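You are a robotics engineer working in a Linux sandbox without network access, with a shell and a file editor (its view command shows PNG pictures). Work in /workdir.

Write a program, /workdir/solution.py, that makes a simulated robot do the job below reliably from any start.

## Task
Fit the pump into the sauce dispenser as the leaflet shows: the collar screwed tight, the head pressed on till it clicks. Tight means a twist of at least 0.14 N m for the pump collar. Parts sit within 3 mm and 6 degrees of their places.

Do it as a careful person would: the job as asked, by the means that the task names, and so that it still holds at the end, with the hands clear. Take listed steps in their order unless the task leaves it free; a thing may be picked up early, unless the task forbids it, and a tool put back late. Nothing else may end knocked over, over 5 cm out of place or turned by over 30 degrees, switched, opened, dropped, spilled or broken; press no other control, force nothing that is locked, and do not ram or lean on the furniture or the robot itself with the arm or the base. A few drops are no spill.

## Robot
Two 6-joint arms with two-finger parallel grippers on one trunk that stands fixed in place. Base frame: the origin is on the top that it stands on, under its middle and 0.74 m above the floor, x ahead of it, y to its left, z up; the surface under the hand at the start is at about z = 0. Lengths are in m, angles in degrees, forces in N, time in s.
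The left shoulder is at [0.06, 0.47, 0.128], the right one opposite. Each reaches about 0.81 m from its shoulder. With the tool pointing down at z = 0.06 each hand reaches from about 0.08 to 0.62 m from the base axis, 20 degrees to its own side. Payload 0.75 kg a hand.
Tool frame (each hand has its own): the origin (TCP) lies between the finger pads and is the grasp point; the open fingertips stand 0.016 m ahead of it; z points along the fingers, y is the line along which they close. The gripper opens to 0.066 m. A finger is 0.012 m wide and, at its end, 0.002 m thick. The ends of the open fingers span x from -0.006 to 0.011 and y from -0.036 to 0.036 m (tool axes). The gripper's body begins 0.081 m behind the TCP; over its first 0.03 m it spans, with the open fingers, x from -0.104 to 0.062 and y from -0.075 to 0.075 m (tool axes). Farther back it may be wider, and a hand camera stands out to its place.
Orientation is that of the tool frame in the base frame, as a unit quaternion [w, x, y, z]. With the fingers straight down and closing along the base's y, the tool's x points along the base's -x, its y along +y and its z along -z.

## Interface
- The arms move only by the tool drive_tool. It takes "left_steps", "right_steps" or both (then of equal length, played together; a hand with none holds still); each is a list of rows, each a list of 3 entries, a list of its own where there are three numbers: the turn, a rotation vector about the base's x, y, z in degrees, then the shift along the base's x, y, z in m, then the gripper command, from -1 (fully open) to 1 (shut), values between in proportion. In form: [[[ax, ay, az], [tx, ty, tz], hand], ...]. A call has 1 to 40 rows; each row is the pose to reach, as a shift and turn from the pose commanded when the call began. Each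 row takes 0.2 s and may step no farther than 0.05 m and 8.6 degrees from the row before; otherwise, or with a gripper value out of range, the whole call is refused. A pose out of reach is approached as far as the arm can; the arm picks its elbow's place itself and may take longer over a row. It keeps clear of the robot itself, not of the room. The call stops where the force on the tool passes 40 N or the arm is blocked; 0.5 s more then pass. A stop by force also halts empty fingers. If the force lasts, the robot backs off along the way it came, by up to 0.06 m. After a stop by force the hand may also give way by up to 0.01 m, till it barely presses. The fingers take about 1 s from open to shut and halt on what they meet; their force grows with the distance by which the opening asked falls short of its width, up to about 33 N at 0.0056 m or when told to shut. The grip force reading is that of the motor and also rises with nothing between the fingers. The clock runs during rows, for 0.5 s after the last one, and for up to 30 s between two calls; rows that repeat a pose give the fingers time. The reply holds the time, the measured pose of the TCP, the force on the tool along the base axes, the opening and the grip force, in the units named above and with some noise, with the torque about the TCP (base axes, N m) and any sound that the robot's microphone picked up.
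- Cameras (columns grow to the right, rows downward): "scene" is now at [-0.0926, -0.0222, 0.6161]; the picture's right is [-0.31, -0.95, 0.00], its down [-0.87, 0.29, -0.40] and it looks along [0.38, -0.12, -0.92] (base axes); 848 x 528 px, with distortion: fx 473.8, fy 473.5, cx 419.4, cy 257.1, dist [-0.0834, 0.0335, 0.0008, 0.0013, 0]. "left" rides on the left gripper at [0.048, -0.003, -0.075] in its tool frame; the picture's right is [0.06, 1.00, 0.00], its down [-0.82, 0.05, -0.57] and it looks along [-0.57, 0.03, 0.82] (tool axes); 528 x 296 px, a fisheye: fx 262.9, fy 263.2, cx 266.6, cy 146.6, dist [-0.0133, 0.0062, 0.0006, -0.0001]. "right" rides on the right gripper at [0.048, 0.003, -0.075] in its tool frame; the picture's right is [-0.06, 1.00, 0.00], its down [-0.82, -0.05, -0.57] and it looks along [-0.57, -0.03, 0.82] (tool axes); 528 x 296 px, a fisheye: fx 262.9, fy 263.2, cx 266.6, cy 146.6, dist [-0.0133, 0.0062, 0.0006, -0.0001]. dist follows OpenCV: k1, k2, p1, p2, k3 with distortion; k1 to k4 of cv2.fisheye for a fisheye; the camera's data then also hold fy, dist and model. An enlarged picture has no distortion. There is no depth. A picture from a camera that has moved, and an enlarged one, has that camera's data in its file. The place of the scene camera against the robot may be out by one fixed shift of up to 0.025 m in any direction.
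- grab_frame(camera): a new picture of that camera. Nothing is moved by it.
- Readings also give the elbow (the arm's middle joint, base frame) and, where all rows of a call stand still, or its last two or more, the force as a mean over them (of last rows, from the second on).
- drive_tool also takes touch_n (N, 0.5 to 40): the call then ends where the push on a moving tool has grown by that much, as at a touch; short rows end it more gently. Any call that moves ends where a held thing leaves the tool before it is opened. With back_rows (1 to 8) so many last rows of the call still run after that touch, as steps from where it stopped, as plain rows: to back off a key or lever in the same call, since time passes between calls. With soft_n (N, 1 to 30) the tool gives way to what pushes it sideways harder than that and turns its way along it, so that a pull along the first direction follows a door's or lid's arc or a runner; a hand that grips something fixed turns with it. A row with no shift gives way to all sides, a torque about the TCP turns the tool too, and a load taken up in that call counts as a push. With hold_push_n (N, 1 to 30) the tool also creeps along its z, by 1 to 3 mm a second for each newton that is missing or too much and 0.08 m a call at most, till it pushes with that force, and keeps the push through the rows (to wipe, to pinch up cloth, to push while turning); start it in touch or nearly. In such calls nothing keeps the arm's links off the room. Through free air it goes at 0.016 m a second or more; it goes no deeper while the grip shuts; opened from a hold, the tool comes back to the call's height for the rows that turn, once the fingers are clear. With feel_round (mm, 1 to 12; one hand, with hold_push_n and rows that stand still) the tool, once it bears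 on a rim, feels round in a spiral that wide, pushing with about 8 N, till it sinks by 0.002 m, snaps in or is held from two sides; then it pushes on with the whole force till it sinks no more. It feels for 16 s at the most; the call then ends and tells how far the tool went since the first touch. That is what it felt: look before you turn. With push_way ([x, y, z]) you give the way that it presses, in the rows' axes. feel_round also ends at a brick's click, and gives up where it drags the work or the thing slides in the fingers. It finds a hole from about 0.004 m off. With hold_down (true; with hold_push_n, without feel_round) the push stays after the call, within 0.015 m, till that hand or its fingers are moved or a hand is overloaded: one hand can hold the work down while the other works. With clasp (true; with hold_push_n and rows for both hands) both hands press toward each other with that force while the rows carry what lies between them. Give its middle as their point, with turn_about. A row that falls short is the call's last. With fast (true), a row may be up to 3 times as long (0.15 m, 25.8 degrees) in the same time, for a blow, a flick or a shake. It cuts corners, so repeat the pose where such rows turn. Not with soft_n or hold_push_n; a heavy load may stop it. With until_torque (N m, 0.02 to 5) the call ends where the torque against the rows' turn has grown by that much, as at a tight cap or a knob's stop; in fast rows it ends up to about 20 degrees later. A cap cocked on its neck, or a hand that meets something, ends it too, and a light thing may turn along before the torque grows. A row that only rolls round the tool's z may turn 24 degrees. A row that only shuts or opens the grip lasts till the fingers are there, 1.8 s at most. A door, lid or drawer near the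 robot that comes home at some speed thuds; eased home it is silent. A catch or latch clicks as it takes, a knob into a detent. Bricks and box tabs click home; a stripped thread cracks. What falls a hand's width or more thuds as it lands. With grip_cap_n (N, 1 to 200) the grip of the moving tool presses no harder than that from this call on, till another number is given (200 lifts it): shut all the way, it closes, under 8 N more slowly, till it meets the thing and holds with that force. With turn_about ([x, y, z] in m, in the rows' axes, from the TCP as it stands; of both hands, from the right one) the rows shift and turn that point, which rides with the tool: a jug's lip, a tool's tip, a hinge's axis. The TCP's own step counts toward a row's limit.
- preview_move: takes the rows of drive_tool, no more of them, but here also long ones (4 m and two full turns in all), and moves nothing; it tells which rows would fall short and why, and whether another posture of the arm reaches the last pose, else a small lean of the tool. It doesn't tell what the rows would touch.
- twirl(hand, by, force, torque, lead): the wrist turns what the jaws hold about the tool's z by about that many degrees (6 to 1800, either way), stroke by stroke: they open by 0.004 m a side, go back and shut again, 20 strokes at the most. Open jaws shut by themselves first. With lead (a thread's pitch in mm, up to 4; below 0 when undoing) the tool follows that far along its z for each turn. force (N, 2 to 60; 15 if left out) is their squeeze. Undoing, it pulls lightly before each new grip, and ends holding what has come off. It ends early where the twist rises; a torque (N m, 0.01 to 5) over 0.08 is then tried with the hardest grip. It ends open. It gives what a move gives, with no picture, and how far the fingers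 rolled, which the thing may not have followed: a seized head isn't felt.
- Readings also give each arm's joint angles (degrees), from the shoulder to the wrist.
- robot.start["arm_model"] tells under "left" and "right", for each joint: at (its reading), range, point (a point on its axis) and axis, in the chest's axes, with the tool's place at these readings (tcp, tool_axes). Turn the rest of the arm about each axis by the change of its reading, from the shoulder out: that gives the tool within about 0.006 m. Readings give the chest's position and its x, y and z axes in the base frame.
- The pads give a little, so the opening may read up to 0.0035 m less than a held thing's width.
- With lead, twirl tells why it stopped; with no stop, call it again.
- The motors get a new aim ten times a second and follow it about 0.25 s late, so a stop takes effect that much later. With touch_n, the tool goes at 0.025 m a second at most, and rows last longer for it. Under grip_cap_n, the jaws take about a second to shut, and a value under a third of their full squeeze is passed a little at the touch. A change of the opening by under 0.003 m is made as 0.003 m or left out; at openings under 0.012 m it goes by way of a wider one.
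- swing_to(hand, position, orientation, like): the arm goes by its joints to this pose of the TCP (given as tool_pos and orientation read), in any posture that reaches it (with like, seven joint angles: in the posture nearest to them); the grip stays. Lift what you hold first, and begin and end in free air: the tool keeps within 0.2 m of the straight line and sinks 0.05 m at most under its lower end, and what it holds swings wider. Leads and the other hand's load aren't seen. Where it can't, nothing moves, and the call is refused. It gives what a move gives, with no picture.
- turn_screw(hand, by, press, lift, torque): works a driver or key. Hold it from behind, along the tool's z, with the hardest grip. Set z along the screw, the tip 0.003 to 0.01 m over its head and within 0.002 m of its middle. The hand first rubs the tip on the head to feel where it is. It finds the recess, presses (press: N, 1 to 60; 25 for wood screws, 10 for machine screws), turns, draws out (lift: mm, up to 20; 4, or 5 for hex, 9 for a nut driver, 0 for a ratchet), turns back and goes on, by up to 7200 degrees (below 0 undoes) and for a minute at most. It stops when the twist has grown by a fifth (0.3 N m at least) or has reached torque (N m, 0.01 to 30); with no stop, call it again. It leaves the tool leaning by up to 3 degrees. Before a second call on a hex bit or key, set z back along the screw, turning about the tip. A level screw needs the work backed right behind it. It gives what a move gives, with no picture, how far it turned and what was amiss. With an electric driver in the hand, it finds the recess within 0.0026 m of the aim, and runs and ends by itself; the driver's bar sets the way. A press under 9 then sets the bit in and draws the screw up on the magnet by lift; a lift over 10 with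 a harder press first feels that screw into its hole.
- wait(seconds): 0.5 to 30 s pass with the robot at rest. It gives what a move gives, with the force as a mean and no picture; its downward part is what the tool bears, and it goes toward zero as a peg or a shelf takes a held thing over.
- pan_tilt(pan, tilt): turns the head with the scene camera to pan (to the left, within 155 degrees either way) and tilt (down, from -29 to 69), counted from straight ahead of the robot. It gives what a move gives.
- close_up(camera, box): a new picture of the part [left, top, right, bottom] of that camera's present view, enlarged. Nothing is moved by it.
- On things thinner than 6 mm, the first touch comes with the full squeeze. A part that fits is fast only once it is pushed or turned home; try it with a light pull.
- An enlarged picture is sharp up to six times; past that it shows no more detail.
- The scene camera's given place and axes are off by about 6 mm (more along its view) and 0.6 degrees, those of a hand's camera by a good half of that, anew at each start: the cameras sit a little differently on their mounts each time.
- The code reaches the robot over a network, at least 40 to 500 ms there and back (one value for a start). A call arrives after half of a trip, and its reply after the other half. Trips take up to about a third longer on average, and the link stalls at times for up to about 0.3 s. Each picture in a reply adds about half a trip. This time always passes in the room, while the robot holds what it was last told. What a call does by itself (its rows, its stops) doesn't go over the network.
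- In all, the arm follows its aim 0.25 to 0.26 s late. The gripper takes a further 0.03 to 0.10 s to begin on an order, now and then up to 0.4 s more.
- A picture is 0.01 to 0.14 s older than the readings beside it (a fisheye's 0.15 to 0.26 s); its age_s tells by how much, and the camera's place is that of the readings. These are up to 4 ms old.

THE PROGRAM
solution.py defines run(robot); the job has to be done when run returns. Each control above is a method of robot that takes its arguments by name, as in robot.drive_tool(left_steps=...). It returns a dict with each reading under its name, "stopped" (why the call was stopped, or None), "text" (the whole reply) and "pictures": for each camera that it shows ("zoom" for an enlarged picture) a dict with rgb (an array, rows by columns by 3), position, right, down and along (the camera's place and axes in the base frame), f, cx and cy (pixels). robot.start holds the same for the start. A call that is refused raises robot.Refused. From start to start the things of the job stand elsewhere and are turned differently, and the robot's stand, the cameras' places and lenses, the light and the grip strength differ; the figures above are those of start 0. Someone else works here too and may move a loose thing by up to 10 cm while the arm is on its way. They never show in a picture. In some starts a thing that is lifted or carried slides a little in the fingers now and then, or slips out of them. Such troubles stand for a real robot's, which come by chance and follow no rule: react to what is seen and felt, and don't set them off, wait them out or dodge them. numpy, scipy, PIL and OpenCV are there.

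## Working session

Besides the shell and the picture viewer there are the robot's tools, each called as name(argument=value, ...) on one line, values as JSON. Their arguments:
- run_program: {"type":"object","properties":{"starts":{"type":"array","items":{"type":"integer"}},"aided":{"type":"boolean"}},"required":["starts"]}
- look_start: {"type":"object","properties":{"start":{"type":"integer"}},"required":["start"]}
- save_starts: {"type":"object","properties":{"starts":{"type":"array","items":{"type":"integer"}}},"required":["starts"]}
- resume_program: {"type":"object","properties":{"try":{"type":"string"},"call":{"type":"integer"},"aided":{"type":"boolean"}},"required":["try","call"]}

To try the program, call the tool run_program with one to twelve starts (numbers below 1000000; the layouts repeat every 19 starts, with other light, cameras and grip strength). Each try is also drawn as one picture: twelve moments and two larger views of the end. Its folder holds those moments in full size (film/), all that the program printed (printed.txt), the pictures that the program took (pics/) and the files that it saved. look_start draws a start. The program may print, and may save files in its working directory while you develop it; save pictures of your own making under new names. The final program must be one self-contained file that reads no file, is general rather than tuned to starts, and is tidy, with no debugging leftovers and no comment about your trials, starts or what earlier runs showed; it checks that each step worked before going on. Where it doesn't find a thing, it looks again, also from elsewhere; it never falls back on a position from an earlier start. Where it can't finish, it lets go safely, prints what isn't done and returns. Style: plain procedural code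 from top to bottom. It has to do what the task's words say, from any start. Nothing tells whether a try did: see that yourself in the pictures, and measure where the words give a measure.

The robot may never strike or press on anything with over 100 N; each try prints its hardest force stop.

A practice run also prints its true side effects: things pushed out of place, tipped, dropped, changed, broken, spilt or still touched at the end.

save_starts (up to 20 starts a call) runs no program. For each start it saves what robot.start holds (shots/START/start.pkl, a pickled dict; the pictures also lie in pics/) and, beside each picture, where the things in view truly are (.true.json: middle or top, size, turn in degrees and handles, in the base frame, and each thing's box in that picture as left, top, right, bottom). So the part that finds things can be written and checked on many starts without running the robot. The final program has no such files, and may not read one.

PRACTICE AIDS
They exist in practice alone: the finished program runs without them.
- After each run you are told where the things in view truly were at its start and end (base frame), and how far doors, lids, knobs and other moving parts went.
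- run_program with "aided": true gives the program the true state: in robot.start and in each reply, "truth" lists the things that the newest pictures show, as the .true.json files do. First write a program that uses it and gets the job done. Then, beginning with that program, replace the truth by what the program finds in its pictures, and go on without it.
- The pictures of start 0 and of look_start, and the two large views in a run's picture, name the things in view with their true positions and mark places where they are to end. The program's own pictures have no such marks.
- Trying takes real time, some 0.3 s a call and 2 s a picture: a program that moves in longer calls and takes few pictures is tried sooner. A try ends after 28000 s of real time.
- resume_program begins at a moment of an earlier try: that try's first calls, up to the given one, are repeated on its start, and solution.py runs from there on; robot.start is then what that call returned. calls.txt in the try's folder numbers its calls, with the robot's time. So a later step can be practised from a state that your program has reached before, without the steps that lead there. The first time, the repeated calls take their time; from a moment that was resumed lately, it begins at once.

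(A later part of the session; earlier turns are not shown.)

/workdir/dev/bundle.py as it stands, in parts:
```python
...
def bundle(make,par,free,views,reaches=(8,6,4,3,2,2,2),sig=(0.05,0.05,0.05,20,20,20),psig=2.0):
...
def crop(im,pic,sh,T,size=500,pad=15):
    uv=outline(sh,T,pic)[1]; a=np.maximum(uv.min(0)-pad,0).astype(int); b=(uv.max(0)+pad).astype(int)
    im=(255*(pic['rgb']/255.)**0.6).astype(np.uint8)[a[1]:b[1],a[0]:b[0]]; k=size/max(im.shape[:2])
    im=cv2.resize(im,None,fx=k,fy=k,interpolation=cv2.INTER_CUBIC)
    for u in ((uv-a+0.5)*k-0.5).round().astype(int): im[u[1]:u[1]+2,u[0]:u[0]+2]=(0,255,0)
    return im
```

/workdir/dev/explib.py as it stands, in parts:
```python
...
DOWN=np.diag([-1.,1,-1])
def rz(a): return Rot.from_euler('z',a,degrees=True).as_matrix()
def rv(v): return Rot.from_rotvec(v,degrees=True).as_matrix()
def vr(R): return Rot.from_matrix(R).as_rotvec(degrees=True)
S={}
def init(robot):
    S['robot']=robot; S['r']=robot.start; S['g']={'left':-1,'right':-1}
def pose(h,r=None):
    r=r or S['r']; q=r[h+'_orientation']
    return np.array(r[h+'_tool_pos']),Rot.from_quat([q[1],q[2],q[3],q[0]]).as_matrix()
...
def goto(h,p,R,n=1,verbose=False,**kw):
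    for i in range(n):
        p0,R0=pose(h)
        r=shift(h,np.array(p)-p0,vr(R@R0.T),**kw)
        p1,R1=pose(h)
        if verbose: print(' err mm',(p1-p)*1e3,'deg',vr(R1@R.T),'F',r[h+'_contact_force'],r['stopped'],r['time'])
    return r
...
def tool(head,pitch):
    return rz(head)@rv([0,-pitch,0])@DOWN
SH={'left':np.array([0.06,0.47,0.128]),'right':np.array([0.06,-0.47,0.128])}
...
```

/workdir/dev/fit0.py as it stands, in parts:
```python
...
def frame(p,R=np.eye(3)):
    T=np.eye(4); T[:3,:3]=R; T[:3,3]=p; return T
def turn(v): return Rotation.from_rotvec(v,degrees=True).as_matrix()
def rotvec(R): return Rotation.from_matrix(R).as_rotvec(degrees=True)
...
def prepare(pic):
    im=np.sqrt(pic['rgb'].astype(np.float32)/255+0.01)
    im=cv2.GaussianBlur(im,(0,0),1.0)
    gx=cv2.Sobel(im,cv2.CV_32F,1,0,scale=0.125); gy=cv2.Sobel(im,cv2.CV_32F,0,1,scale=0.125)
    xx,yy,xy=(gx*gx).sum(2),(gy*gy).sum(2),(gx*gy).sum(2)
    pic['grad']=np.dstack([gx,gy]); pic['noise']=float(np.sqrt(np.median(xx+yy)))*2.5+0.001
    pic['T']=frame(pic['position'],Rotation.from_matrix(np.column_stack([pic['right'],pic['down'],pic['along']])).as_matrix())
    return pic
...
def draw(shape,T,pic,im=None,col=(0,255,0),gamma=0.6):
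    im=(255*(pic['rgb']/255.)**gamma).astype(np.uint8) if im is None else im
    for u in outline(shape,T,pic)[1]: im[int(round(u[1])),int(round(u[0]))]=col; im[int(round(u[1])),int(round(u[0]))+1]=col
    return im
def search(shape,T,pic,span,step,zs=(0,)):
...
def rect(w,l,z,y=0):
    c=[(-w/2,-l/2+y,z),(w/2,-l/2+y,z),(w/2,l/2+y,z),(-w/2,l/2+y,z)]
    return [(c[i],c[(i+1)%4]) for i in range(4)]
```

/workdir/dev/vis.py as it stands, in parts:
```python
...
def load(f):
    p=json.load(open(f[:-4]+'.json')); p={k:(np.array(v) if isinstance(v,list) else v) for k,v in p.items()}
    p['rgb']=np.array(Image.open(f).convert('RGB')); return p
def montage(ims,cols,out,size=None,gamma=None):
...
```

View /workdir/pics/z.png

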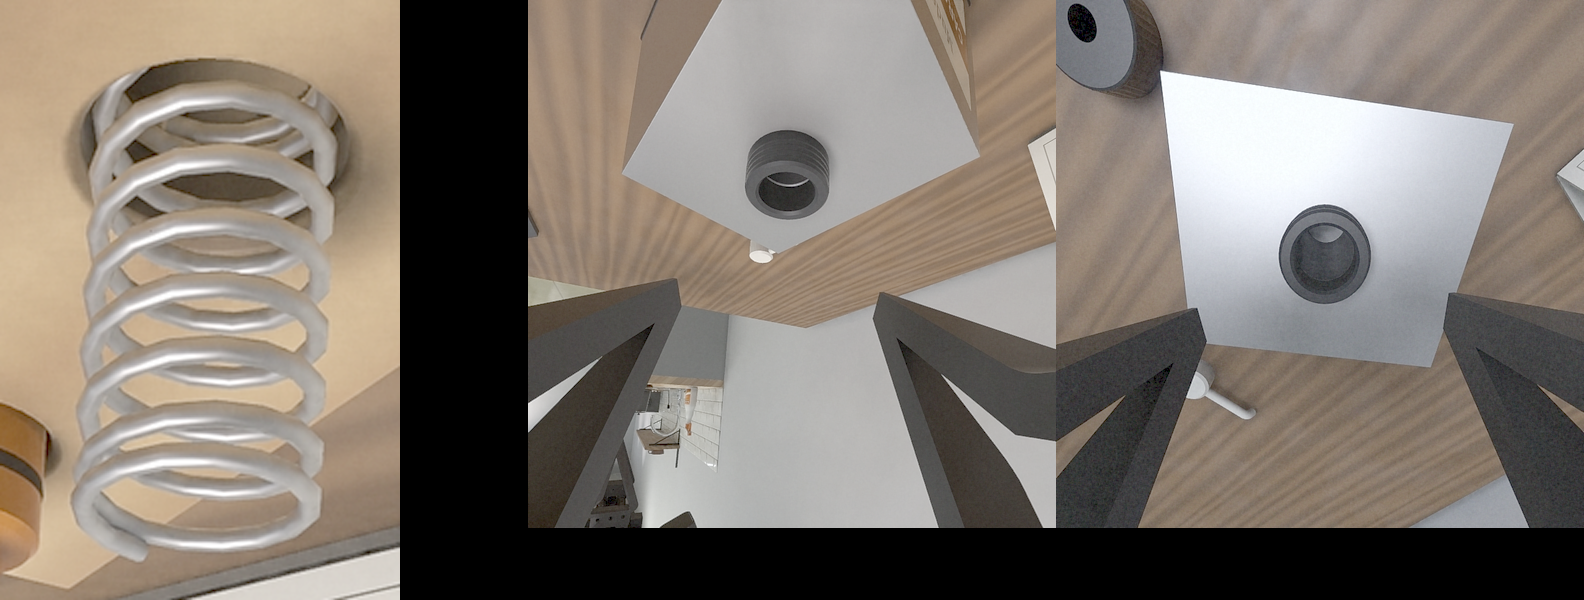

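```bash
cd /workdir; cat > dev/m3.py <<'EOF'
from dev.bundle import *
def undist(p,f=450,size=(640,440),c=(320,200)):
    K=np.array([[p['f'],0,p['cx']],[0,p['fy'],p['cy']],[0,0,1]]); N=np.array([[f,0,c[0]],[0,f,c[1]],[0,0,1.]])
    m=cv2.fisheye.initUndistortRectifyMap(K,np.array(p['dist']),np.eye(3),N,size,cv2.CV_32FC1)
    q=dict(p,f=f,cx=c[0],cy=c[1],rgb=cv2.remap(p['rgb'],*m,cv2.INTER_CUBIC)); return prepare(q)
def fingers(xa,za,xb,zb,yo,xc,yi):
    L=[]
    for s in (1,-1):
        L+=[((xa,s*33,za),(xb,s*33,zb)),((xb,s*33,zb),(xc,s*33,-20)),((xa,s*33,za),(xa+3,s*yo,-10))]
    return dict(step=0.513,lines=L)
par=dict(xa=6,za=16,xb=-6,zb=16,yo=47,xc=-12,yi=33)
views=[];T0=[]
for s in range(19):
    d=pickle.load(open(f'shots/{s}/start.pkl','rb'))
    for h in ('left','right'):
        p=undist(d['pictures'][h]); q=d[h+'_orientation']; T=frame(d[h+'_tool_pos'],Rotation.from_quat([*q[1:],q[0]]).as_matrix())
        T0.append(T); views.append((p,T))
        if s<4: print(h,(inv(T)@p['T'])[:3].round(4).tolist())
ims=[draw(fingers(**par),T,p) for p,T in views[:3]]
for it in range(5):
    for i,(p,T) in enumerate(views):
        T,sc=search(fingers(**par),T0[i],p,0.008,0.0005,zs=np.arange(-0.006,0.0061,0.001)); views[i]=(p,fit(fingers(**par),T,[p],sig=(.003,.003,.003,.2,.2,.2),reaches=(8,5,3))[0])
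    par=bundle(fingers,par,['xb','yo','xc'],views,reaches=(16,12,8,6,4,3,2) if it<2 else (4,3,2),sig=(0.003,0.003,0.003,0.02,0.02,0.02),psig=5)
    E=np.array([(inv(a)@T)[:3,3]*1e3 for a,(p,T) in zip(T0,views)]); m=np.median(E,0); print(m,E.std(0))
    par['xa']+=m[0];par['xb']+=m[0];par['xc']+=m[0];par['za']+=m[2];par['zb']+=m[2]
print(par); print(E.round(1).T); print([round(fit(fingers(**par),T,[p],reaches=(2,))[1],2) for p,T in views])
ims+=[draw(fingers(**par),T,p) for p,T in views[:3]]
montage(ims,3,'pics/z.png')
EOF
python3 -m dev.m3
```

```text
left [[0.0611, -0.8175, -0.5727, 0.0475], [0.9981, 0.0494, 0.0361, -0.0029], [-0.0012, -0.5739, 0.8189, -0.0748]]
right [[-0.0586, -0.8172, -0.5733, 0.0476], [0.9983, -0.0481, -0.0334, 0.0016], [-0.0003, -0.5743, 0.8187, -0.0745]]
left [[0.0597, -0.8167, -0.574, 0.0481], [0.9982, 0.0484, 0.035, -0.0029], [-0.0008, -0.5751, 0.8181, -0.0749]]
right [[-0.0614, -0.8171, -0.5732, 0.049], [0.9981, -0.0506, -0.0347, 0.0029], [-0.0006, -0.5742, 0.8187, -0.0744]]
left [[0.0597, -0.8169, -0.5737, 0.0475], [0.9982, 0.0488, 0.0344, -0.0029], [-0.0001, -0.5747, 0.8183, -0.0746]]
right [[-0.0602, -0.8169, -0.5736, 0.0468], [0.9982, -0.0487, -0.0354, 0.0018], [0.001, -0.5747, 0.8184, -0.074]]
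left [[0.0594, -0.8161, -0.5748, 0.048], [0.9982, 0.0469, 0.0365, -0.0028], [-0.0029, -0.576, 0.8175, -0.0746]]
right [[-0.0591, -0.8155, -0.5757, 0.0477], [0.9982, -0.0497, -0.0322, 0.0034], [-0.0024, -0.5766, 0.817, -0.0743]]
xb=-4.24(0.04) yo=51.61(0.11) xc=-10.26(0.04) q 0.7080156208874113
[ 2.2112 -1.089  -0.1807] [2.8863 2.2511 2.942 ]
xb=-2.08(0.04) yo=51.48(0.10) xc=-8.06(0.04) q 0.734187827419621
[ 0.0226 -1.0495  0.0423] [2.8944 2.2335 2.9478]
xb=-2.06(0.04) yo=51.49(0.10) xc=-8.05(0.04) q 0.7307768201196456
[-0.0022 -1.0548 -0.0225] [2.8917 2.2358 2.9483]
xb=-2.06(0.04) yo=51.48(0.10) xc=-8.05(0.04) q 0.7310645375783779
[ 0.0007 -1.0553 -0.0042] [2.8915 2.2356 2.9483]
xb=-2.06(0.04) yo=51.47(0.10) xc=-8.05(0.04) q 0.7311422150830352
[-0.0003 -1.0553  0.0005] [2.8915 2.2357 2.9486]
{'xa': np.float64(8.231984955633898), 'za': np.float64(15.835485241369282), 'xb': np.float64(-2.0573694358801666), 'zb': np.float64(15.835485241369282), 'yo': np.float64(51.46969083251009), 'xc': np.float64(-8.047623572070671), 'yi': 33}
[[-1.6 -0.6  1.4 -3.   3.1  1.4  1.6  1.5  1.9  8.6 -0.7  9.5  1.8 -3.1 -0.  -0.9  1.3  1.6 -0.5 -0.3 -3.1  3.  -2.4 -1.5 -1.2  3.6 -0.9  4.6  2.4 -0.6 -2.6  3.9 -1.7  0.   3.9  2.  -2.6 -1.2]
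 [ 0.5 -1.2  1.8  3.1 -1.1 -0.3  0.   1.9 -1.1  0.2 -0.4 -1.1  0.8 -4.6 -0.7 -1.  -2.3 -3.  -2.9 -0.5  3.4 -3.7 -0.3  2.8 -1.9 -3.5  0.6 -1.5 -2.9  3.  -4.1 -1.9  2.6 -5.4  1.4 -3.  -2.  -1.8]
 [ 1.3  3.3  0.9  0.6 -3.3  1.8  4.2 -9.1 -0.4 -2.6  0.9 -5.4 -1.8 -0.5 -1.7  2.1 -2.4  1.4  3.2  1.  -0.2 -1.3  2.9  1.1  0.4 -0.5  6.8 -1.8  0.2  0.8 -0.4 -3.8  2.2 -0.7 -3.8 -1.7  5.7 -1.3]]
[0.83, 0.88, 0.81, 0.67, 0.74, 0.72, 0.81, 0.87, 0.84, 0.56, 0.8, 0.58, 0.83, 0.74, 0.71, 0.88, 0.76, 0.77, 0.75, 0.82, 0.78, 0.76, 0.73, 0.84, 0.85, 0.83, 0.73, 0.72, 0.74, 0.86, 0.7, 0.81, 0.79, 0.69, 0.83, 0.8, 0.78, 0.74]
```

View /workdir/pics/z.png

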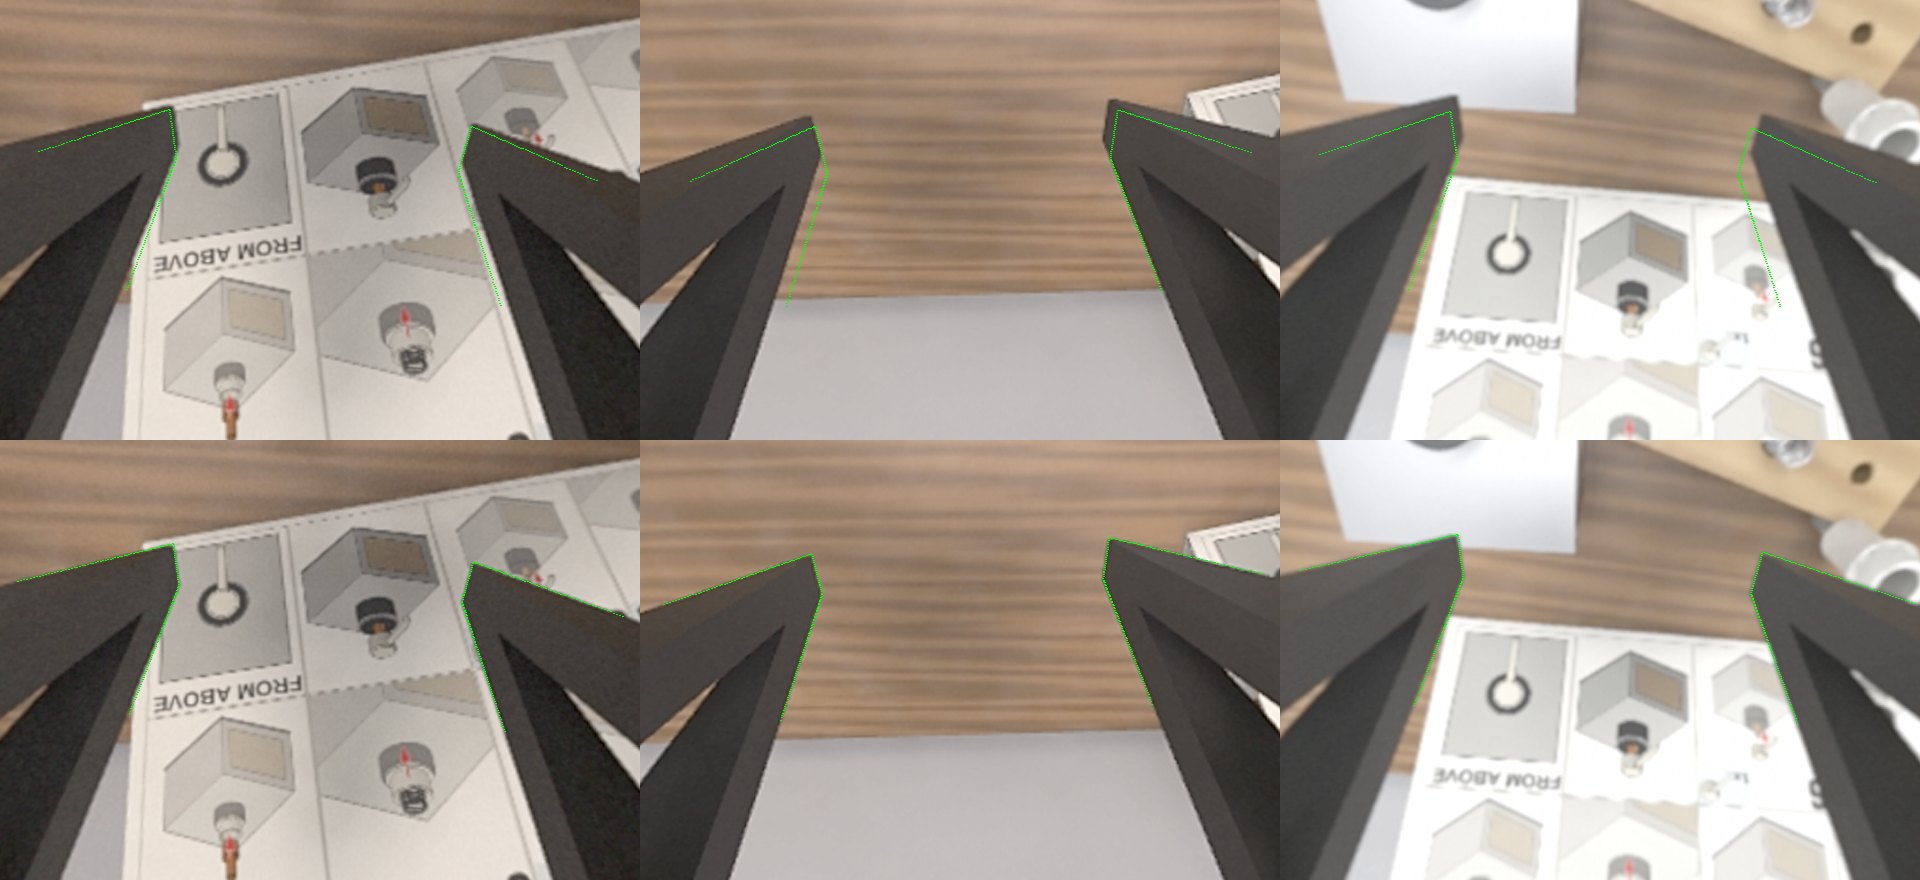

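```bash
cd /workdir; cat >> dev/explib.py <<'EOF'
L1,AL,L2,L3=0.30594,11.31,0.3,0.1997
def ry(a): return rv([0,a,0])
def fk(h,q):
    A=rz(q[0]); R=A@ry(q[1]+q[2])@rz(q[3])@ry(q[4])@rz(q[5])
    return SH[h]+A@(L1*ry(q[1]+AL)[:,2]+L2*ry(q[1]+q[2])[:,2])+L3*R[:,2],R
def ik(h,p,R):
    w=p-L3*R[:,2]-SH[h]; r=np.hypot(w[0],w[1]); d=np.linalg.norm(w)
    a=np.degrees(np.arctan2(r,w[2])); b=np.degrees(np.arccos((L1**2+d*d-L2**2)/(2*L1*d))); c=np.degrees(np.arccos((L2**2+d*d-L1**2)/(2*L2*d)))
    q0=np.degrees(np.arctan2(w[1],w[0])); M=(rz(q0)@ry(a+c)).T@R
    e=Rot.from_matrix(M).as_euler('ZYZ',degrees=True)
    return np.array([q0,a-b-AL,b+c+AL,*e])
def joints(h):
    s=1 if h=='right' else -1
    return np.delete(S['r'][h+'_joint angles'],2)*np.array([s,1,1,s,1,s])
def jrows(h,q,dqs,**kw):
    p0,R0=fk(h,q); rows=[]
    for dq in dqs:
        p,R=fk(h,q+dq); rows.append([vr(R@R0.T).tolist(),(p-p0).tolist(),S['g'][h]])
    S['r']=S['robot'].drive_tool(**{h+'_steps':rows},**kw); return S['r']
EOF
cat > dev/e4.py <<'EOF'
def run(robot):
    init(robot); t=time.time()
    goto('right',[0.3,-0.45,0.3],DOWN)
    h='left'
    goto(h,[0.25,0.0,0.28],tool(-68,30))
    print('q',joints(h),ik(h,*pose(h)),(fk(h,joints(h))[0]-pose(h)[0])*1e3)
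    qc=ik(h,np.array([0.25,0.0,0.28]),tool(-68,30)); c=np.zeros(6)
    for k,s in enumerate([1]*8+[-1]*14+[1]*6):
        dq=np.array([1,1,1,2,2,2])*0.15*s
        r=jrows(h,qc+c,[dq]); c+=dq
        print('ramp',round(c[0],2),(ik(h,*pose(h))-qc-c).round(2),(joints(h)-qc-c).round(1),r[h+'_contact_force'])
    rng=np.random.default_rng(0)
    for rep,n in ((1,12),(2,8),(2,16)):
      for k in range(5):
        dq=rng.normal(size=6)*0.5-c; A=np.array([0.6,0.8,1.0,2,2,2])
        dqs=[dq+A*(1-i/n)*(-1)**i for i in range(n) for _ in range(rep)]+[dq]
        r=jrows(h,qc+c,dqs); c+=dq
        print('dither',rep,n,(ik(h,*pose(h))-qc-c).round(2),((pose(h)[0]-fk(h,qc+c)[0])*1e3).round(1),r[h+'_contact_force'],r['time'])
    print(time.time()-t)
EOF
cat dev/explib.py dev/e4.py > solution.py
```

```text
(no output)
```

run_program(starts=[14,3])

```text
start 14: the program crashed; ended at 31 s after 31 calls; force stops 0; side effects: none; picture: runs/007_start14/film.png
truly, at the start (base frame, m): sauce dispenser middle [0.354, -0.116, 0.06], turned 165.0 degrees; pump barrel middle [0.179, 0.088, 0.056], turned 138.0 degrees; pump spring middle [0.424, 0.136, 0.046], turned -70.0 degrees; pump plunger middle [0.445, 0.079, 0.055], turned -70.0 degrees; pump collar middle [0.16, -0.19, 0.019], turned 34.0 degrees; pump head middle [0.459, -0.338, 0.012], turned 154.0 degrees; pump parts block middle [0.424, 0.136, 0.018], turned -70.0 degrees; pump leaflet middle [0.661, 0.126, 0.133], turned -90.0 degrees
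truly, at the end (base frame, m): sauce dispenser middle [0.354, -0.116, 0.06], turned 165.0 degrees; pump barrel middle [0.179, 0.088, 0.056], turned 138.0 degrees; pump spring middle [0.424, 0.136, 0.046], turned -70.0 degrees; pump plunger middle [0.445, 0.079, 0.055], turned -70.0 degrees; pump collar middle [0.16, -0.19, 0.019], turned 34.0 degrees; pump head middle [0.459, -0.338, 0.012], turned 154.0 degrees; pump parts block middle [0.424, 0.136, 0.018], turned -70.0 degrees
75 [ 0.75  0.47 -0.01 -1.32  0.81  1.41] [ 0.7  0.5 -0.1 -1.3  0.9  1.5] [1.1, -0.9, 0.0]
ramp 0.6 [ 0.86  0.61  0.08 -1.49  0.65  1.05] [ 0.9  0.7  0.  -1.5  0.7  1.1] [2.1, -4.5, -0.8]
ramp 0.45 [ 0.75  0.69  0.38 -1.22  0.5   1.  ] [ 0.7  0.8  0.2 -1.2  0.7  1. ] [1.4, -2.1, -2.0]
ramp 0.3 [ 0.64  0.88 -0.09 -1.26  0.87  0.79] [ 0.7  1.  -0.3 -1.3  1.   0.9] [0.7, -2.5, -0.9]
ramp 0.15 [ 0.74  1.03  0.02 -1.45  0.74  1.01] [ 0.7  1.1 -0.1 -1.5  0.9  1.1] [1.8, -4.1, -1.3]
ramp -0.0 [ 0.8   1.1   0.24 -1.42  0.25  1.14] [ 0.8  1.3  0.  -1.4  0.5  1.2] [4.3, -9.3, 2.5]
ramp -0.15 [ 0.69  1.17  0.36 -1.1   0.25  0.98] [ 0.7  1.3  0.2 -1.2  0.4  1.1] [1.8, -5.2, -1.5]
ramp -0.3 [ 0.72  1.21  0.43 -1.12  0.31  1.01] [ 0.7  1.3  0.2 -1.1  0.5  1. ] [3.5, -6.7, -1.4]
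ramp -0.45 [ 0.8   1.4  -0.26 -1.41  0.97  1.04] [ 0.8  1.4 -0.3 -1.4  1.   1.1] [3.0, -5.7, -0.4]
ramp -0.6 [ 0.82  1.44 -0.19 -1.32  1.08  1.05] [ 0.8  1.5 -0.2 -1.3  1.   1.1] [2.1, -5.5, -2.8]
ramp -0.75 [ 0.78  1.34 -0.2  -1.53  0.6   1.07] [ 0.7  1.4 -0.4 -1.4  0.8  1. ] [3.6, -8.6, 2.1]
ramp -0.9 [ 0.83  0.94 -0.05 -1.42  0.4   1.16] [ 0.8  1.1 -0.3 -1.3  0.6  1.1] [6.1, -12.3, 3.6]
ramp -0.75 [ 0.63  0.79 -0.11 -1.64  0.24  1.07] [ 0.6  0.9 -0.3 -1.6  0.4  1.1] [2.5, -5.6, 0.8]
ramp -0.6 [ 0.49  0.64 -0.24 -1.76  0.24  0.94] [ 0.5  0.8 -0.4 -1.7  0.4  1. ] [3.7, -9.5, 4.6]
ramp -0.45 [ 0.35  0.43  0.11 -1.67  0.09  0.8 ] [ 0.3  0.5 -0.1 -1.7  0.3  0.9] [4.5, -9.2, 5.0]
ramp -0.3 [ 0.22  0.27  0.08 -1.47  0.33  0.64] [ 0.3  0.4 -0.2 -1.6  0.5  0.8] [0.4, -1.6, -0.3]
ramp -0.15 [ 0.26  0.19 -0.15 -1.53  0.33  0.69] [ 0.2  0.2 -0.3 -1.6  0.5  0.7] [-1.9, 0.5, -1.5]
ramp -0.0 [ 0.42 -0.01 -0.18 -1.62  0.23  0.77] [ 0.4  0.1 -0.4 -1.6  0.4  0.8] [1.5, -3.0, 3.9]
Traceback (most recent call last):
  File "solution.py", line 95, in run
    r=jrows(h,qc+c,dqs); c+=dq
  File "solution.py", line 78, in jrows
    S['r']=S['robot'].drive_tool(**{h+'_steps':rows},**kw); return S['r']
           ~~~~~~~~~~~~~~~~~~~~~^^^^^^^^^^^^^^^^^^^^^^^^^^
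Refused: row 2 steps farther than a row can; nothing moved

start 3: the program crashed; ended at 28 s after 31 calls; force stops 0; side effects: none; picture: runs/007_start3/film.png
truly, at the start (base frame, m): sauce dispenser middle [0.2, -0.08, 0.06], turned 157.0 degrees; pump barrel middle [0.296, 0.26, 0.056], turned 175.0 degrees; pump spring middle [0.309, 0.144, 0.046], turned -66.0 degrees; pump plunger middle [0.333, 0.089, 0.055], turned -66.0 degrees; pump collar middle [0.345, -0.256, 0.019], turned 42.0 degrees; pump head middle [0.356, -0.386, 0.012], turned -18.0 degrees; pump parts block middle [0.309, 0.144, 0.018], turned -66.0 degrees; pump leaflet middle [0.529, 0.182, 0.133], turned -97.0 degrees
truly, at the end (base frame, m): sauce dispenser middle [0.2, -0.08, 0.06], turned 157.0 degrees; pump barrel middle [0.296, 0.26, 0.056], turned 175.0 degrees; pump spring middle [0.309, 0.144, 0.046], turned -66.0 degrees; pump plunger middle [0.333, 0.089, 0.055], turned -66.0 degrees; pump collar middle [0.345, -0.256, 0.019], turned 42.0 degrees; pump head middle [0.356, -0.386, 0.012], turned -18.0 degrees; pump parts block middle [0.309, 0.144, 0.018], turned -66.0 degrees; pump leaflet middle [0.529, 0.182, 0.133], turned -97.0 degrees
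.75 [ 0.63  0.6  -0.53 -1.23  1.2   1.12] [ 0.6  0.6 -0.6 -1.3  1.3  1.1] [1.9, -1.6, -1.0]
ramp 0.6 [ 0.64  0.65 -0.23 -1.48  1.19  1.09] [ 0.7  0.8 -0.5 -1.6  1.4  1.2] [0.1, 1.0, -1.8]
ramp 0.45 [ 0.6   0.92 -0.56 -1.3   1.56  1.12] [ 0.6  0.9 -0.5 -1.4  1.5  1.2] [-0.5, 1.8, -2.9]
ramp 0.3 [ 0.63  1.05 -0.36 -1.28  1.13  1.05] [ 0.7  1.1 -0.4 -1.3  1.2  1.2] [0.3, -1.4, -1.6]
ramp 0.15 [ 0.69  1.18 -0.34 -1.25  1.23  1.19] [ 0.7  1.2 -0.4 -1.3  1.2  1.2] [0.0, 0.6, -4.1]
ramp -0.0 [ 0.52  1.27 -0.44 -1.15  1.31  1.16] [ 0.5  1.4 -0.6 -1.2  1.4  1.2] [0.3, -1.5, -2.8]
ramp -0.15 [ 0.64  1.44 -0.63 -1.37  1.55  1.23] [ 0.6  1.4 -0.7 -1.3  1.5  1.3] [0.0, -2.1, -3.9]
ramp -0.3 [ 0.7   1.14 -0.4  -1.45  0.94  1.44] [ 0.7  1.2 -0.6 -1.4  1.1  1.4] [3.0, -7.7, 0.9]
ramp -0.45 [ 0.64  1.17 -0.19 -1.16  0.72  1.25] [ 0.6  1.3 -0.4 -1.3  0.9  1.4] [4.6, -9.8, 2.0]
ramp -0.6 [ 0.77  1.37 -0.18 -1.65  1.1   1.37] [ 0.8  1.4 -0.3 -1.6  1.2  1.4] [0.6, -1.6, -4.5]
ramp -0.75 [ 0.65  1.33 -0.18 -1.59  0.86  1.31] [ 0.6  1.4 -0.4 -1.6  1.1  1.3] [2.9, -5.8, -1.2]
ramp -0.9 [ 0.61  1.47 -0.35 -1.33  1.19  1.15] [ 0.7  1.6 -0.5 -1.4  1.3  1.3] [0.4, -1.7, -5.0]
ramp -0.75 [ 0.49  1.23 -0.51 -1.54  0.78  0.93] [ 0.5  1.3 -0.7 -1.5  1.   1. ] [1.8, -5.0, -2.3]
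ramp -0.6 [ 0.36  1.1  -0.72 -1.48  0.62  0.6 ] [ 0.4  1.2 -0.9 -1.5  0.8  0.7] [2.9, -7.5, 0.8]
ramp -0.45 [ 0.29  0.85 -0.67 -1.42  0.41  0.53] [ 0.3  1.  -0.9 -1.5  0.6  0.6] [4.2, -11.4, 4.9]
ramp -0.3 [ 0.49  0.74 -0.82 -1.65  1.05  0.94] [ 0.5  0.9 -1.  -1.7  1.2  1.1] [0.1, 0.0, -2.1]
ramp -0.15 [ 0.35  0.64 -0.73 -1.54  0.79  0.87] [ 0.3  0.7 -0.8 -1.6  0.9  0.9] [3.4, -9.0, 5.5]
ramp -0.0 [ 0.45  0.49 -0.86 -1.8   0.89  0.84] [ 0.5  0.6 -1.  -1.9  1.   1. ] [1.2, -3.1, 1.7]
Traceback (most recent call last):
  File "solution.py", line 95, in run
    r=jrows(h,qc+c,dqs); c+=dq
  File "solution.py", line 78, in jrows
    S['r']=S['robot'].drive_tool(**{h+'_steps':rows},**kw); return S['r']
           ~~~~~~~~~~~~~~~~~~~~~^^^^^^^^^^^^^^^^^^^^^^^^^^
Refused: row 2 steps farther than a row can; nothing moved
```

```bash
cd /workdir; cat runs/007_start14/printed.txt | head -30 | cut -c1-150
```

```text
q [-67.5  11.1  72.3  -1.4  68.1   0.7] [-67.5235  10.9004  72.5598  -1.3587  67.8955   0.7027] [ 0.2586 -0.4446 -0.3284]
ramp 0.15 [ 0.29  1.12 -0.42 -1.48  0.47  0.37] [ 0.3  1.1 -0.5 -1.5  0.5  0.4] [2.7, -7.3, 0.0]
ramp 0.3 [ 0.54  0.92 -0.52 -1.75  0.43  1.15] [ 0.5  1.  -0.7 -1.8  0.5  1.1] [3.9, -8.9, 2.0]
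ramp 0.45 [ 0.37  0.73 -0.48 -1.49  0.45  0.68] [ 0.3  0.8 -0.6 -1.5  0.6  0.8] [2.5, -4.6, 1.2]
ramp 0.6 [ 0.3   0.65 -0.5  -1.44  0.37  0.61] [ 0.3  0.7 -0.6 -1.5  0.4  0.8] [2.5, -6.3, 2.8]
ramp 0.75 [ 0.46  0.47 -0.22 -1.68  0.39  0.81] [ 0.5  0.5 -0.3 -1.8  0.5  1. ] [0.8, -0.9, 0.1]
ramp 0.9 [ 0.37  0.32 -0.29 -1.66  0.28  0.73] [ 0.4  0.4 -0.4 -1.7  0.4  0.8] [2.4, -4.8, 4.2]
ramp 1.05 [ 0.46  0.08 -0.24 -1.71  0.36  0.73] [ 0.4  0.2 -0.4 -1.7  0.6  0.8] [0.6, 0.2, 1.7]
ramp 1.2 [ 0.32 -0.06 -0.34 -1.52  0.48  0.57] [ 0.3  0.1 -0.6 -1.6  0.7  0.7] [-2.0, 5.2, -1.8]
ramp 1.05 [ 0.44  0.14 -0.21 -1.32  0.67  0.92] [ 0.4  0.2 -0.4 -1.4  0.9  1. ] [-0.9, 0.8, 1.2]
ramp 0.9 [ 0.65  0.35 -0.21 -1.33  0.87  1.22] [ 0.6  0.4 -0.3 -1.3  0.9  1.3] [-2.3, 3.5, -1.9]
ramp 0.75 [ 0.75  0.47 -0.01 -1.32  0.81  1.41] [ 0.7  0.5 -0.1 -1.3  0.9  1.5] [1.1, -0.9, 0.0]
ramp 0.6 [ 0.86  0.61  0.08 -1.49  0.65  1.05] [ 0.9  0.7  0.  -1.5  0.7  1.1] [2.1, -4.5, -0.8]
ramp 0.45 [ 0.75  0.69  0.38 -1.22  0.5   1.  ] [ 0.7  0.8  0.2 -1.2  0.7  1. ] [1.4, -2.1, -2.0]
ramp 0.3 [ 0.64  0.88 -0.09 -1.26  0.87  0.79] [ 0.7  1.  -0.3 -1.3  1.   0.9] [0.7, -2.5, -0.9]
ramp 0.15 [ 0.74  1.03  0.02 -1.45  0.74  1.01] [ 0.7  1.1 -0.1 -1.5  0.9  1.1] [1.8, -4.1, -1.3]
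ramp -0.0 [ 0.8   1.1   0.24 -1.42  0.25  1.14] [ 0.8  1.3  0.  -1.4  0.5  1.2] [4.3, -9.3, 2.5]
ramp -0.15 [ 0.69  1.17  0.36 -1.1   0.25  0.98] [ 0.7  1.3  0.2 -1.2  0.4  1.1] [1.8, -5.2, -1.5]
ramp -0.3 [ 0.72  1.21  0.43 -1.12  0.31  1.01] [ 0.7  1.3  0.2 -1.1  0.5  1. ] [3.5, -6.7, -1.4]
ramp -0.45 [ 0.8   1.4  -0.26 -1.41  0.97  1.04] [ 0.8  1.4 -0.3 -1.4  1.   1.1] [3.0, -5.7, -0.4]
ramp -0.6 [ 0.82  1.44 -0.19 -1.32  1.08  1.05] [ 0.8  1.5 -0.2 -1.3  1.   1.1] [2.1, -5.5, -2.8]
ramp -0.75 [ 0.78  1.34 -0.2  -1.53  0.6   1.07] [ 0.7  1.4 -0.4 -1.4  0.8  1. ] [3.6, -8.6, 2.1]
ramp -0.9 [ 0.83  0.94 -0.05 -1.42  0.4   1.16] [ 0.8  1.1 -0.3 -1.3  0.6  1.1] [6.1, -12.3, 3.6]
ramp -0.75 [ 0.63  0.79 -0.11 -1.64  0.24  1.07] [ 0.6  0.9 -0.3 -1.6  0.4  1.1] [2.5, -5.6, 0.8]
ramp -0.6 [ 0.49  0.64 -0.24 -1.76  0.24  0.94] [ 0.5  0.8 -0.4 -1.7  0.4  1. ] [3.7, -9.5, 4.6]
ramp -0.45 [ 0.35  0.43  0.11 -1.67  0.09  0.8 ] [ 0.3  0.5 -0.1 -1.7  0.3  0.9] [4.5, -9.2, 5.0]
ramp -0.3 [ 0.22  0.27  0.08 -1.47  0.33  0.64] [ 0.3  0.4 -0.2 -1.6  0.5  0.8] [0.4, -1.6, -0.3]
ramp -0.15 [ 0.26  0.19 -0.15 -1.53  0.33  0.69] [ 0.2  0.2 -0.3 -1.6  0.5  0.7] [-1.9, 0.5, -1.5]
ramp -0.0 [ 0.42 -0.01 -0.18 -1.62  0.23  0.77] [ 0.4  0.1 -0.4 -1.6  0.4  0.8] [1.5, -3.0, 3.9]
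Traceback (most recent call last):
```

```bash
cd /workdir; cat > dev/e4.py <<'EOF'
def run(robot):
    init(robot); t=time.time()
    h='left'
    goto(h,[0.25,0.05,0.28],tool(-66,30))
    qc=ik(h,*pose(h)); c=np.zeros(6); p0=pose(h)[0]
    def show(tag): print(tag,(ik(h,*pose(h))-qc-c).round(2),(joints(h)-qc-c).round(1),((pose(h)[0]-fk(h,qc+c)[0])*1e3).round(1),S['r'][h+'_contact_force'],S['r']['time'])
    for k in range(4): jrows(h,qc,[c*0]); show('zero')
    for k in range(3): S['r']=robot.wait(seconds=1); show('wait')
    for k in range(14):
        dq=np.array([0,0,0.08,0,0,0]); jrows(h,qc+c,[dq]); c+=dq; show('elbow')
    rng=np.random.default_rng(0)
    for rep,n in ((1,12),(2,8),(1,24)):
      for k in range(4):
        dq=rng.normal(size=6)*0.3-c; A=np.array([0.5,-0.8,0.8,1,1,-1])
        dqs=[dq+A*(1-i/n)*(-1)**i for i in range(n) for _ in range(rep)]+[dq]
        r=jrows(h,qc+c,dqs); c+=dq
        show('dither %d %d'%(rep,n))
    print(time.time()-t)
EOF
cat dev/explib.py dev/e4.py > solution.py
```

```text
(no output)
```

run_program(starts=[3], aided=true)

```text
start 3: the program ran to its end; ended at 74 s after 34 calls; force stops 0; side effects: none; picture: runs/008_start3/film.png
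truly, at the start (base frame, m): sauce dispenser middle [0.2, -0.08, 0.06], turned 157.0 degrees; pump barrel middle [0.296, 0.26, 0.056], turned 175.0 degrees; pump spring middle [0.309, 0.144, 0.046], turned -66.0 degrees; pump plunger middle [0.333, 0.089, 0.055], turned -66.0 degrees; pump collar middle [0.345, -0.256, 0.019], turned 42.0 degrees; pump head middle [0.356, -0.386, 0.012], turned -18.0 degrees; pump parts block middle [0.309, 0.144, 0.018], turned -66.0 degrees; pump leaflet middle [0.529, 0.182, 0.133], turned -97.0 degrees
truly, at the end (base frame, m): sauce dispenser middle [0.2, -0.08, 0.06], turned 157.0 degrees; pump barrel middle [0.296, 0.26, 0.056], turned 175.0 degrees; pump spring middle [0.309, 0.144, 0.046], turned -66.0 degrees; pump plunger middle [0.333, 0.089, 0.055], turned -66.0 degrees; pump collar middle [0.345, -0.256, 0.019], turned 42.0 degrees; pump head middle [0.356, -0.386, 0.012], turned -18.0 degrees; pump parts block middle [0.309, 0.144, 0.018], turned -66.0 degrees; pump leaflet middle [0.529, 0.182, 0.133], turned -97.0 degrees
 4.6] 15.2
elbow [ 0.2  -0.25  0.21 -0.44 -0.37  0.28] [ 0.2 -0.3  0.2 -0.4 -0.4  0.3] [0.1 0.1 1.2] [4.3, -10.7, 4.1] 16.0
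elbow [ 0.19 -0.28  0.16 -0.44 -0.37  0.27] [ 0.2 -0.3  0.1 -0.4 -0.4  0.3] [0.1 0.  1.7] [4.1, -10.8, 4.6] 16.9
elbow [ 0.22 -0.34  0.36 -0.42 -0.43  0.31] [ 0.2 -0.3  0.3 -0.4 -0.5  0.3] [0.2 0.7 1. ] [3.1, -7.7, 1.3] 17.7
elbow [ 0.23 -0.36  0.31 -0.42 -0.44  0.32] [ 0.2 -0.3  0.2 -0.4 -0.5  0.3] [0.3 0.6 1.5] [3.2, -7.6, 1.4] 18.5
elbow [ 0.22 -0.39  0.26 -0.42 -0.44  0.31] [ 0.2 -0.3  0.1 -0.4 -0.5  0.3] [0.3 0.5 2.1] [4.2, -9.9, 4.6] 19.3
elbow [ 0.25 -0.4   0.55 -0.59 -0.6   0.48] [ 0.2 -0.4  0.5 -0.5 -0.6  0.3] [-0.1  0.7  0.4] [3.7, -8.5, 2.6] 20.2
elbow [ 0.25 -0.44  0.51 -0.59 -0.59  0.48] [ 0.2 -0.4  0.4 -0.5 -0.6  0.3] [-0.1  0.7  1.1] [1.2, -6.2, -0.8] 21.0
elbow [ 0.23 -0.44  0.4  -0.54 -0.56  0.28] [ 0.2 -0.4  0.3 -0.5 -0.5  0.3] [-0.   0.5  1.7] [3.0, -7.5, 1.2] 21.9
elbow [ 0.23 -0.43  0.31 -0.54 -0.14  0.37] [ 0.2 -0.4  0.2 -0.5 -0.2  0.3] [-0.5  1.4  1.6] [1.7, -4.0, -0.1] 22.6
dither 1 12 [ 0.35 -0.67  0.51 -0.56 -0.02  0.44] [ 0.4 -0.5  0.4 -0.7  0.   0.5] [-0.3  3.1  1.9] [-0.4, 2.1, -3.7] 25.9
dither 1 12 [ 0.25 -0.96  0.45 -0.26 -0.31  0.34] [ 0.3 -0.8  0.2 -0.3 -0.2  0.4] [-0.1  3.   5.2] [0.1, 0.5, -1.3] 29.1
dither 1 12 [ 0.26 -0.63  0.3  -0.59 -0.02  0.57] [ 0.3 -0.5  0.1 -0.6  0.1  0.6] [-0.7  2.2  3.1] [-0.4, 1.1, -3.0] 32.3
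dither 1 12 [ 0.36 -1.03  0.52 -0.58 -0.46  0.61] [ 0.3 -0.9  0.4 -0.5 -0.4  0.6] [-0.1  2.8  5.6] [0.6, -1.1, 0.6] 35.5
dither 2 8 [ 0.4  -0.73  0.29 -0.55 -0.32  0.84] [ 0.3 -0.7  0.3 -0.5 -0.4  0.8] [0.6 2.1 4.5] [3.1, -7.7, 5.0] 39.6
dither 2 8 [ 0.35 -0.8   0.63 -0.68 -0.38  0.69] [ 0.3 -0.7  0.5 -0.7 -0.2  0.7] [-0.4  2.6  2.8] [0.8, -1.3, 0.5] 43.6
dither 2 8 [ 0.36 -0.89  0.43 -0.58 -0.51  0.52] [ 0.3 -0.8  0.3 -0.6 -0.4  0.6] [0.2 2.2 5.1] [2.5, -5.5, 3.9] 47.6
dither 2 8 [ 0.23 -0.78  0.39 -0.49 -0.04  0.4 ] [ 0.2 -0.7  0.3 -0.4  0.   0.5] [-1.   2.7  3.8] [-0.8, 0.6, -1.2] 51.6
dither 1 24 [ 0.18 -1.03  0.55 -0.27 -0.36  0.28] [ 0.2 -0.9  0.3 -0.3 -0.3  0.3] [-0.7  2.9  5.1] [-1.8, 2.5, -1.3] 57.2
dither 1 24 [ 0.3  -0.73  0.4  -0.65 -0.23  0.42] [ 0.3 -0.7  0.3 -0.6 -0.1  0.4] [-0.6  2.2  3.6] [0.8, -0.9, 0.5] 62.8
dither 1 24 [ 0.33 -0.62  0.61 -0.73 -0.52  0.77] [ 0.3 -0.5  0.4 -0.7 -0.4  0.8] [-0.3  1.6  1.7] [1.8, -5.1, 0.3] 68.5
dither 1 24 [ 0.21 -1.02  0.34 -0.33 -0.18  0.45] [ 0.2 -1.   0.2 -0.4 -0.2  0.5] [-0.7  2.9  6.3] [0.7, -0.3, 0.8] 74.1
135.62245631217957
```

```bash
cd /workdir; cat runs/008_start3/printed.txt | head -17 | cut -c1-150
```

```text
zero [ 0.15 -0.01  0.1  -0.35 -0.11  0.21] [ 0.1  0.  -0.1 -0.3 -0.1  0.2] [ 0.1  0.  -0.4] [4.4, -11.6, 5.6] 3.8
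zero [ 0.16 -0.03  0.13 -0.35 -0.11  0.22] [ 0.1  0.   0.  -0.3 -0.1  0.2] [ 0.1  0.1 -0.4] [5.3, -12.0, 5.0] 4.6
zero [ 0.16 -0.05  0.15 -0.36 -0.12  0.23] [ 0.1  0.   0.  -0.3 -0.1  0.2] [ 0.1  0.2 -0.4] [5.3, -11.7, 4.9] 5.5
zero [ 0.17 -0.06  0.15 -0.36 -0.1   0.23] [ 0.1  0.   0.  -0.3 -0.1  0.2] [ 0.1  0.3 -0.3] [4.6, -10.9, 4.3] 6.3
wait [ 0.16 -0.09  0.18 -0.36 -0.11  0.22] [ 0.1 -0.1  0.1 -0.3 -0.2  0.2] [ 0.   0.4 -0.3] [4.4, -9.1, 4.6] 7.9
wait [ 0.17 -0.15  0.17 -0.36 -0.04  0.23] [ 0.1 -0.1  0.1 -0.3 -0.2  0.2] [-0.1  0.7  0.1] [4.1, -8.7, 3.4] 9.5
wait [ 0.14 -0.22  0.27 -0.28 -0.17  0.19] [ 0.1 -0.1  0.1 -0.3 -0.2  0.2] [-0.1  0.8  0.2] [4.0, -9.0, 3.0] 11.1
elbow [ 0.15 -0.24  0.19 -0.28 -0.15  0.2 ] [ 0.2 -0.2  0.1 -0.3 -0.2  0.2] [-0.   0.7  0.9] [3.5, -9.1, 3.7] 11.9
elbow [ 0.2  -0.17  0.35 -0.38 -0.36  0.28] [ 0.2 -0.2  0.3 -0.3 -0.4  0.2] [ 0.3  0.4 -0.4] [4.2, -11.8, 5.4] 12.8
elbow [ 0.26 -0.22  0.34 -0.51 -0.43  0.36] [ 0.2 -0.2  0.3 -0.4 -0.4  0.3] [0.4 0.3 0.3] [2.4, -8.5, 1.0] 13.6
elbow [ 0.27 -0.24  0.28 -0.52 -0.43  0.37] [ 0.2 -0.2  0.2 -0.4 -0.4  0.3] [0.5 0.2 0.8] [2.8, -7.9, 1.7] 14.4
elbow [ 0.19 -0.23  0.27 -0.44 -0.36  0.28] [ 0.2 -0.2  0.2 -0.4 -0.4  0.3] [0.  0.2 0.7] [4.9, -11.6, 4.6] 15.2
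elbow [ 0.2  -0.25  0.21 -0.44 -0.37  0.28] [ 0.2 -0.3  0.2 -0.4 -0.4  0.3] [0.1 0.1 1.2] [4.3, -10.7, 4.1] 16.0
elbow [ 0.19 -0.28  0.16 -0.44 -0.37  0.27] [ 0.2 -0.3  0.1 -0.4 -0.4  0.3] [0.1 0.  1.7] [4.1, -10.8, 4.6] 16.9
elbow [ 0.22 -0.34  0.36 -0.42 -0.43  0.31] [ 0.2 -0.3  0.3 -0.4 -0.5  0.3] [0.2 0.7 1. ] [3.1, -7.7, 1.3] 17.7
elbow [ 0.23 -0.36  0.31 -0.42 -0.44  0.32] [ 0.2 -0.3  0.2 -0.4 -0.5  0.3] [0.3 0.6 1.5] [3.2, -7.6, 1.4] 18.5
elbow [ 0.22 -0.39  0.26 -0.42 -0.44  0.31] [ 0.2 -0.3  0.1 -0.4 -0.5  0.3] [0.3 0.5 2.1] [4.2, -9.9, 4.6] 19.3
```

```bash
cd /workdir; cat > dev/m4.py <<'EOF'
from dev.bundle import *
def block(w,l,h,rh):
    ring=lambda x,r:[((x+r*np.cos(a),r*np.sin(a),h),(x+r*np.cos(a+0.2),r*np.sin(a+0.2),h)) for a in np.arange(0,6.2,0.2)]
    return dict(step=3.013,lines=rect(l,w,h),boxes=[((-l/2,-w/2,0),(l/2,w/2,h))])
def spring(r,w,pitch,top,last,hand=1):
    a=np.arange(0,6.6*16)/16
    z=top-np.where(a<1,a*last,last+(a-1)*pitch)
    P=np.column_stack([r*np.cos(-hand*a*2*np.pi),r*np.sin(-hand*a*2*np.pi),z])
    return dict(step=2.013,rods=[(P[i],P[i+1],w) for i in range(len(P)-1)])
A='runs/006_start14/pics/%03d_zoom.png'; B='runs/005_start4/pics/%03d_zoom.png'; C='runs/003_start12/pics/%03d_zoom.png'
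ims=[]
p=prepare(load(C%6)); par=dict(w=64,l=190,h=36,rh=8); sh=block(**par)
T=frame([0.229-0.016,0.122-0.004,0],turn([0,0,-69])); T,s=search(sh,T,p,0.02,0.001); v=[(p,fit(sh,T,[p],sig=(.01,.01,.01,.3,.3,2))[0])]
par=bundle(block,par,['w'],v,sig=(.02,.02,.02,.1,.1,1)); print(v[0][1]); ims.append(crop(None,p,block(**par),v[0][1],440))
par=dict(r=9,w=1,pitch=4.6,top=39,last=3)
views=[]
for f,c in ((A%14,(0.424,0.1395,0.024)),(A%18,(0.421,0.138,0.025)),(B%3,(0.2774,0.2306,0.034))):
    p=prepare(load(f)); best=[]
    for yaw in range(0,360,30):
        sh=spring(**par); T=frame(c,turn([0,0,yaw])); T,s=search(sh,T,p,0.003,0.0004,zs=np.arange(-0.002,0.0021,0.001)); T,q,_=fit(sh,T,[p],sig=(.002,.002,.002,1,1,10),reaches=(5,3,3,2)); best.append((q,yaw,T))
    best.sort(key=lambda b:-b[0]); print([(round(b[0],2),b[1]) for b in best]); views.append((p,best[0][2]))
par=bundle(spring,par,['w','pitch','last'],views,reaches=(6,5,4,4,3,3,2,2),sig=(.002,.002,.002,.5,.5,10))
for p,T in views: print(T[:3,3],rotvec(T[:3,:3])); ims.append(crop(None,p,spring(**par),T,440))
montage(ims,4,'pics/z.png')
# leaflet corners by hand-picked pixels, start 12
p=prepare(load(C%1)); p2=prepare(load(C%3)); p4=prepare(load(C%4)); p3=prepare(load(C%2))
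def ray(p,u): return p['T'][:3,:3]@np.array([(u[0]-p['cx'])/p['f'],(u[1]-p['cy'])/p['f'],1])
o=p['position']+[0.016,0.004,0.003]
for pp,u,z in ((p,(41,88),0.265),(p2,(311,485),0.002),(p4,(775,374),0.002)):
    d=ray(pp,u); P=o+d*(z-o[2])/d[2]; print(turn([0,0,91])@(P-[0.436,0.181,0]))
EOF
python3 -m dev.m4
```

```text
w=64.02(0.16) q 0.9648131373351987
[[ 0.3642  0.9313 -0.001   0.2169]
 [-0.9313  0.3642  0.0015  0.1149]
 [ 0.0018  0.0004  1.     -0.0048]
 [ 0.      0.      0.      1.    ]]
[(0.2, 270), (0.2, 240), (0.19, 150), (0.19, 180), (0.19, 60), (0.19, 30), (0.18, 90), (0.18, 0), (0.18, 330), (0.18, 210), (0.17, 300), (0.17, 120)]
[(0.26, 180), (0.24, 90), (0.24, 150), (0.24, 270), (0.24, 210), (0.24, 0), (0.24, 330), (0.23, 120), (0.23, 60), (0.22, 240), (0.22, 30), (0.22, 300)]
[(0.25, 90), (0.24, 30), (0.24, 270), (0.24, 330), (0.23, 180), (0.23, 300), (0.23, 0), (0.23, 210), (0.22, 240), (0.21, 150), (0.2, 120), (0.2, 60)]
w=1.00(0.02) pitch=4.65(0.04) last=2.79(0.15) q 0.242769885182254
[0.4274 0.1349 0.0225] [ -1.1603  -0.8656 -93.2525]
[0.4202 0.1371 0.0271] [  -1.6697    0.0039 -175.2948]
[0.2756 0.2284 0.0365] [-0.5676  0.6026 86.1117]
[-0.2074  0.0531  0.265 ]
[-0.2079 -0.0932  0.002 ]
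[ 0.2127 -0.0891  0.002 ]
```

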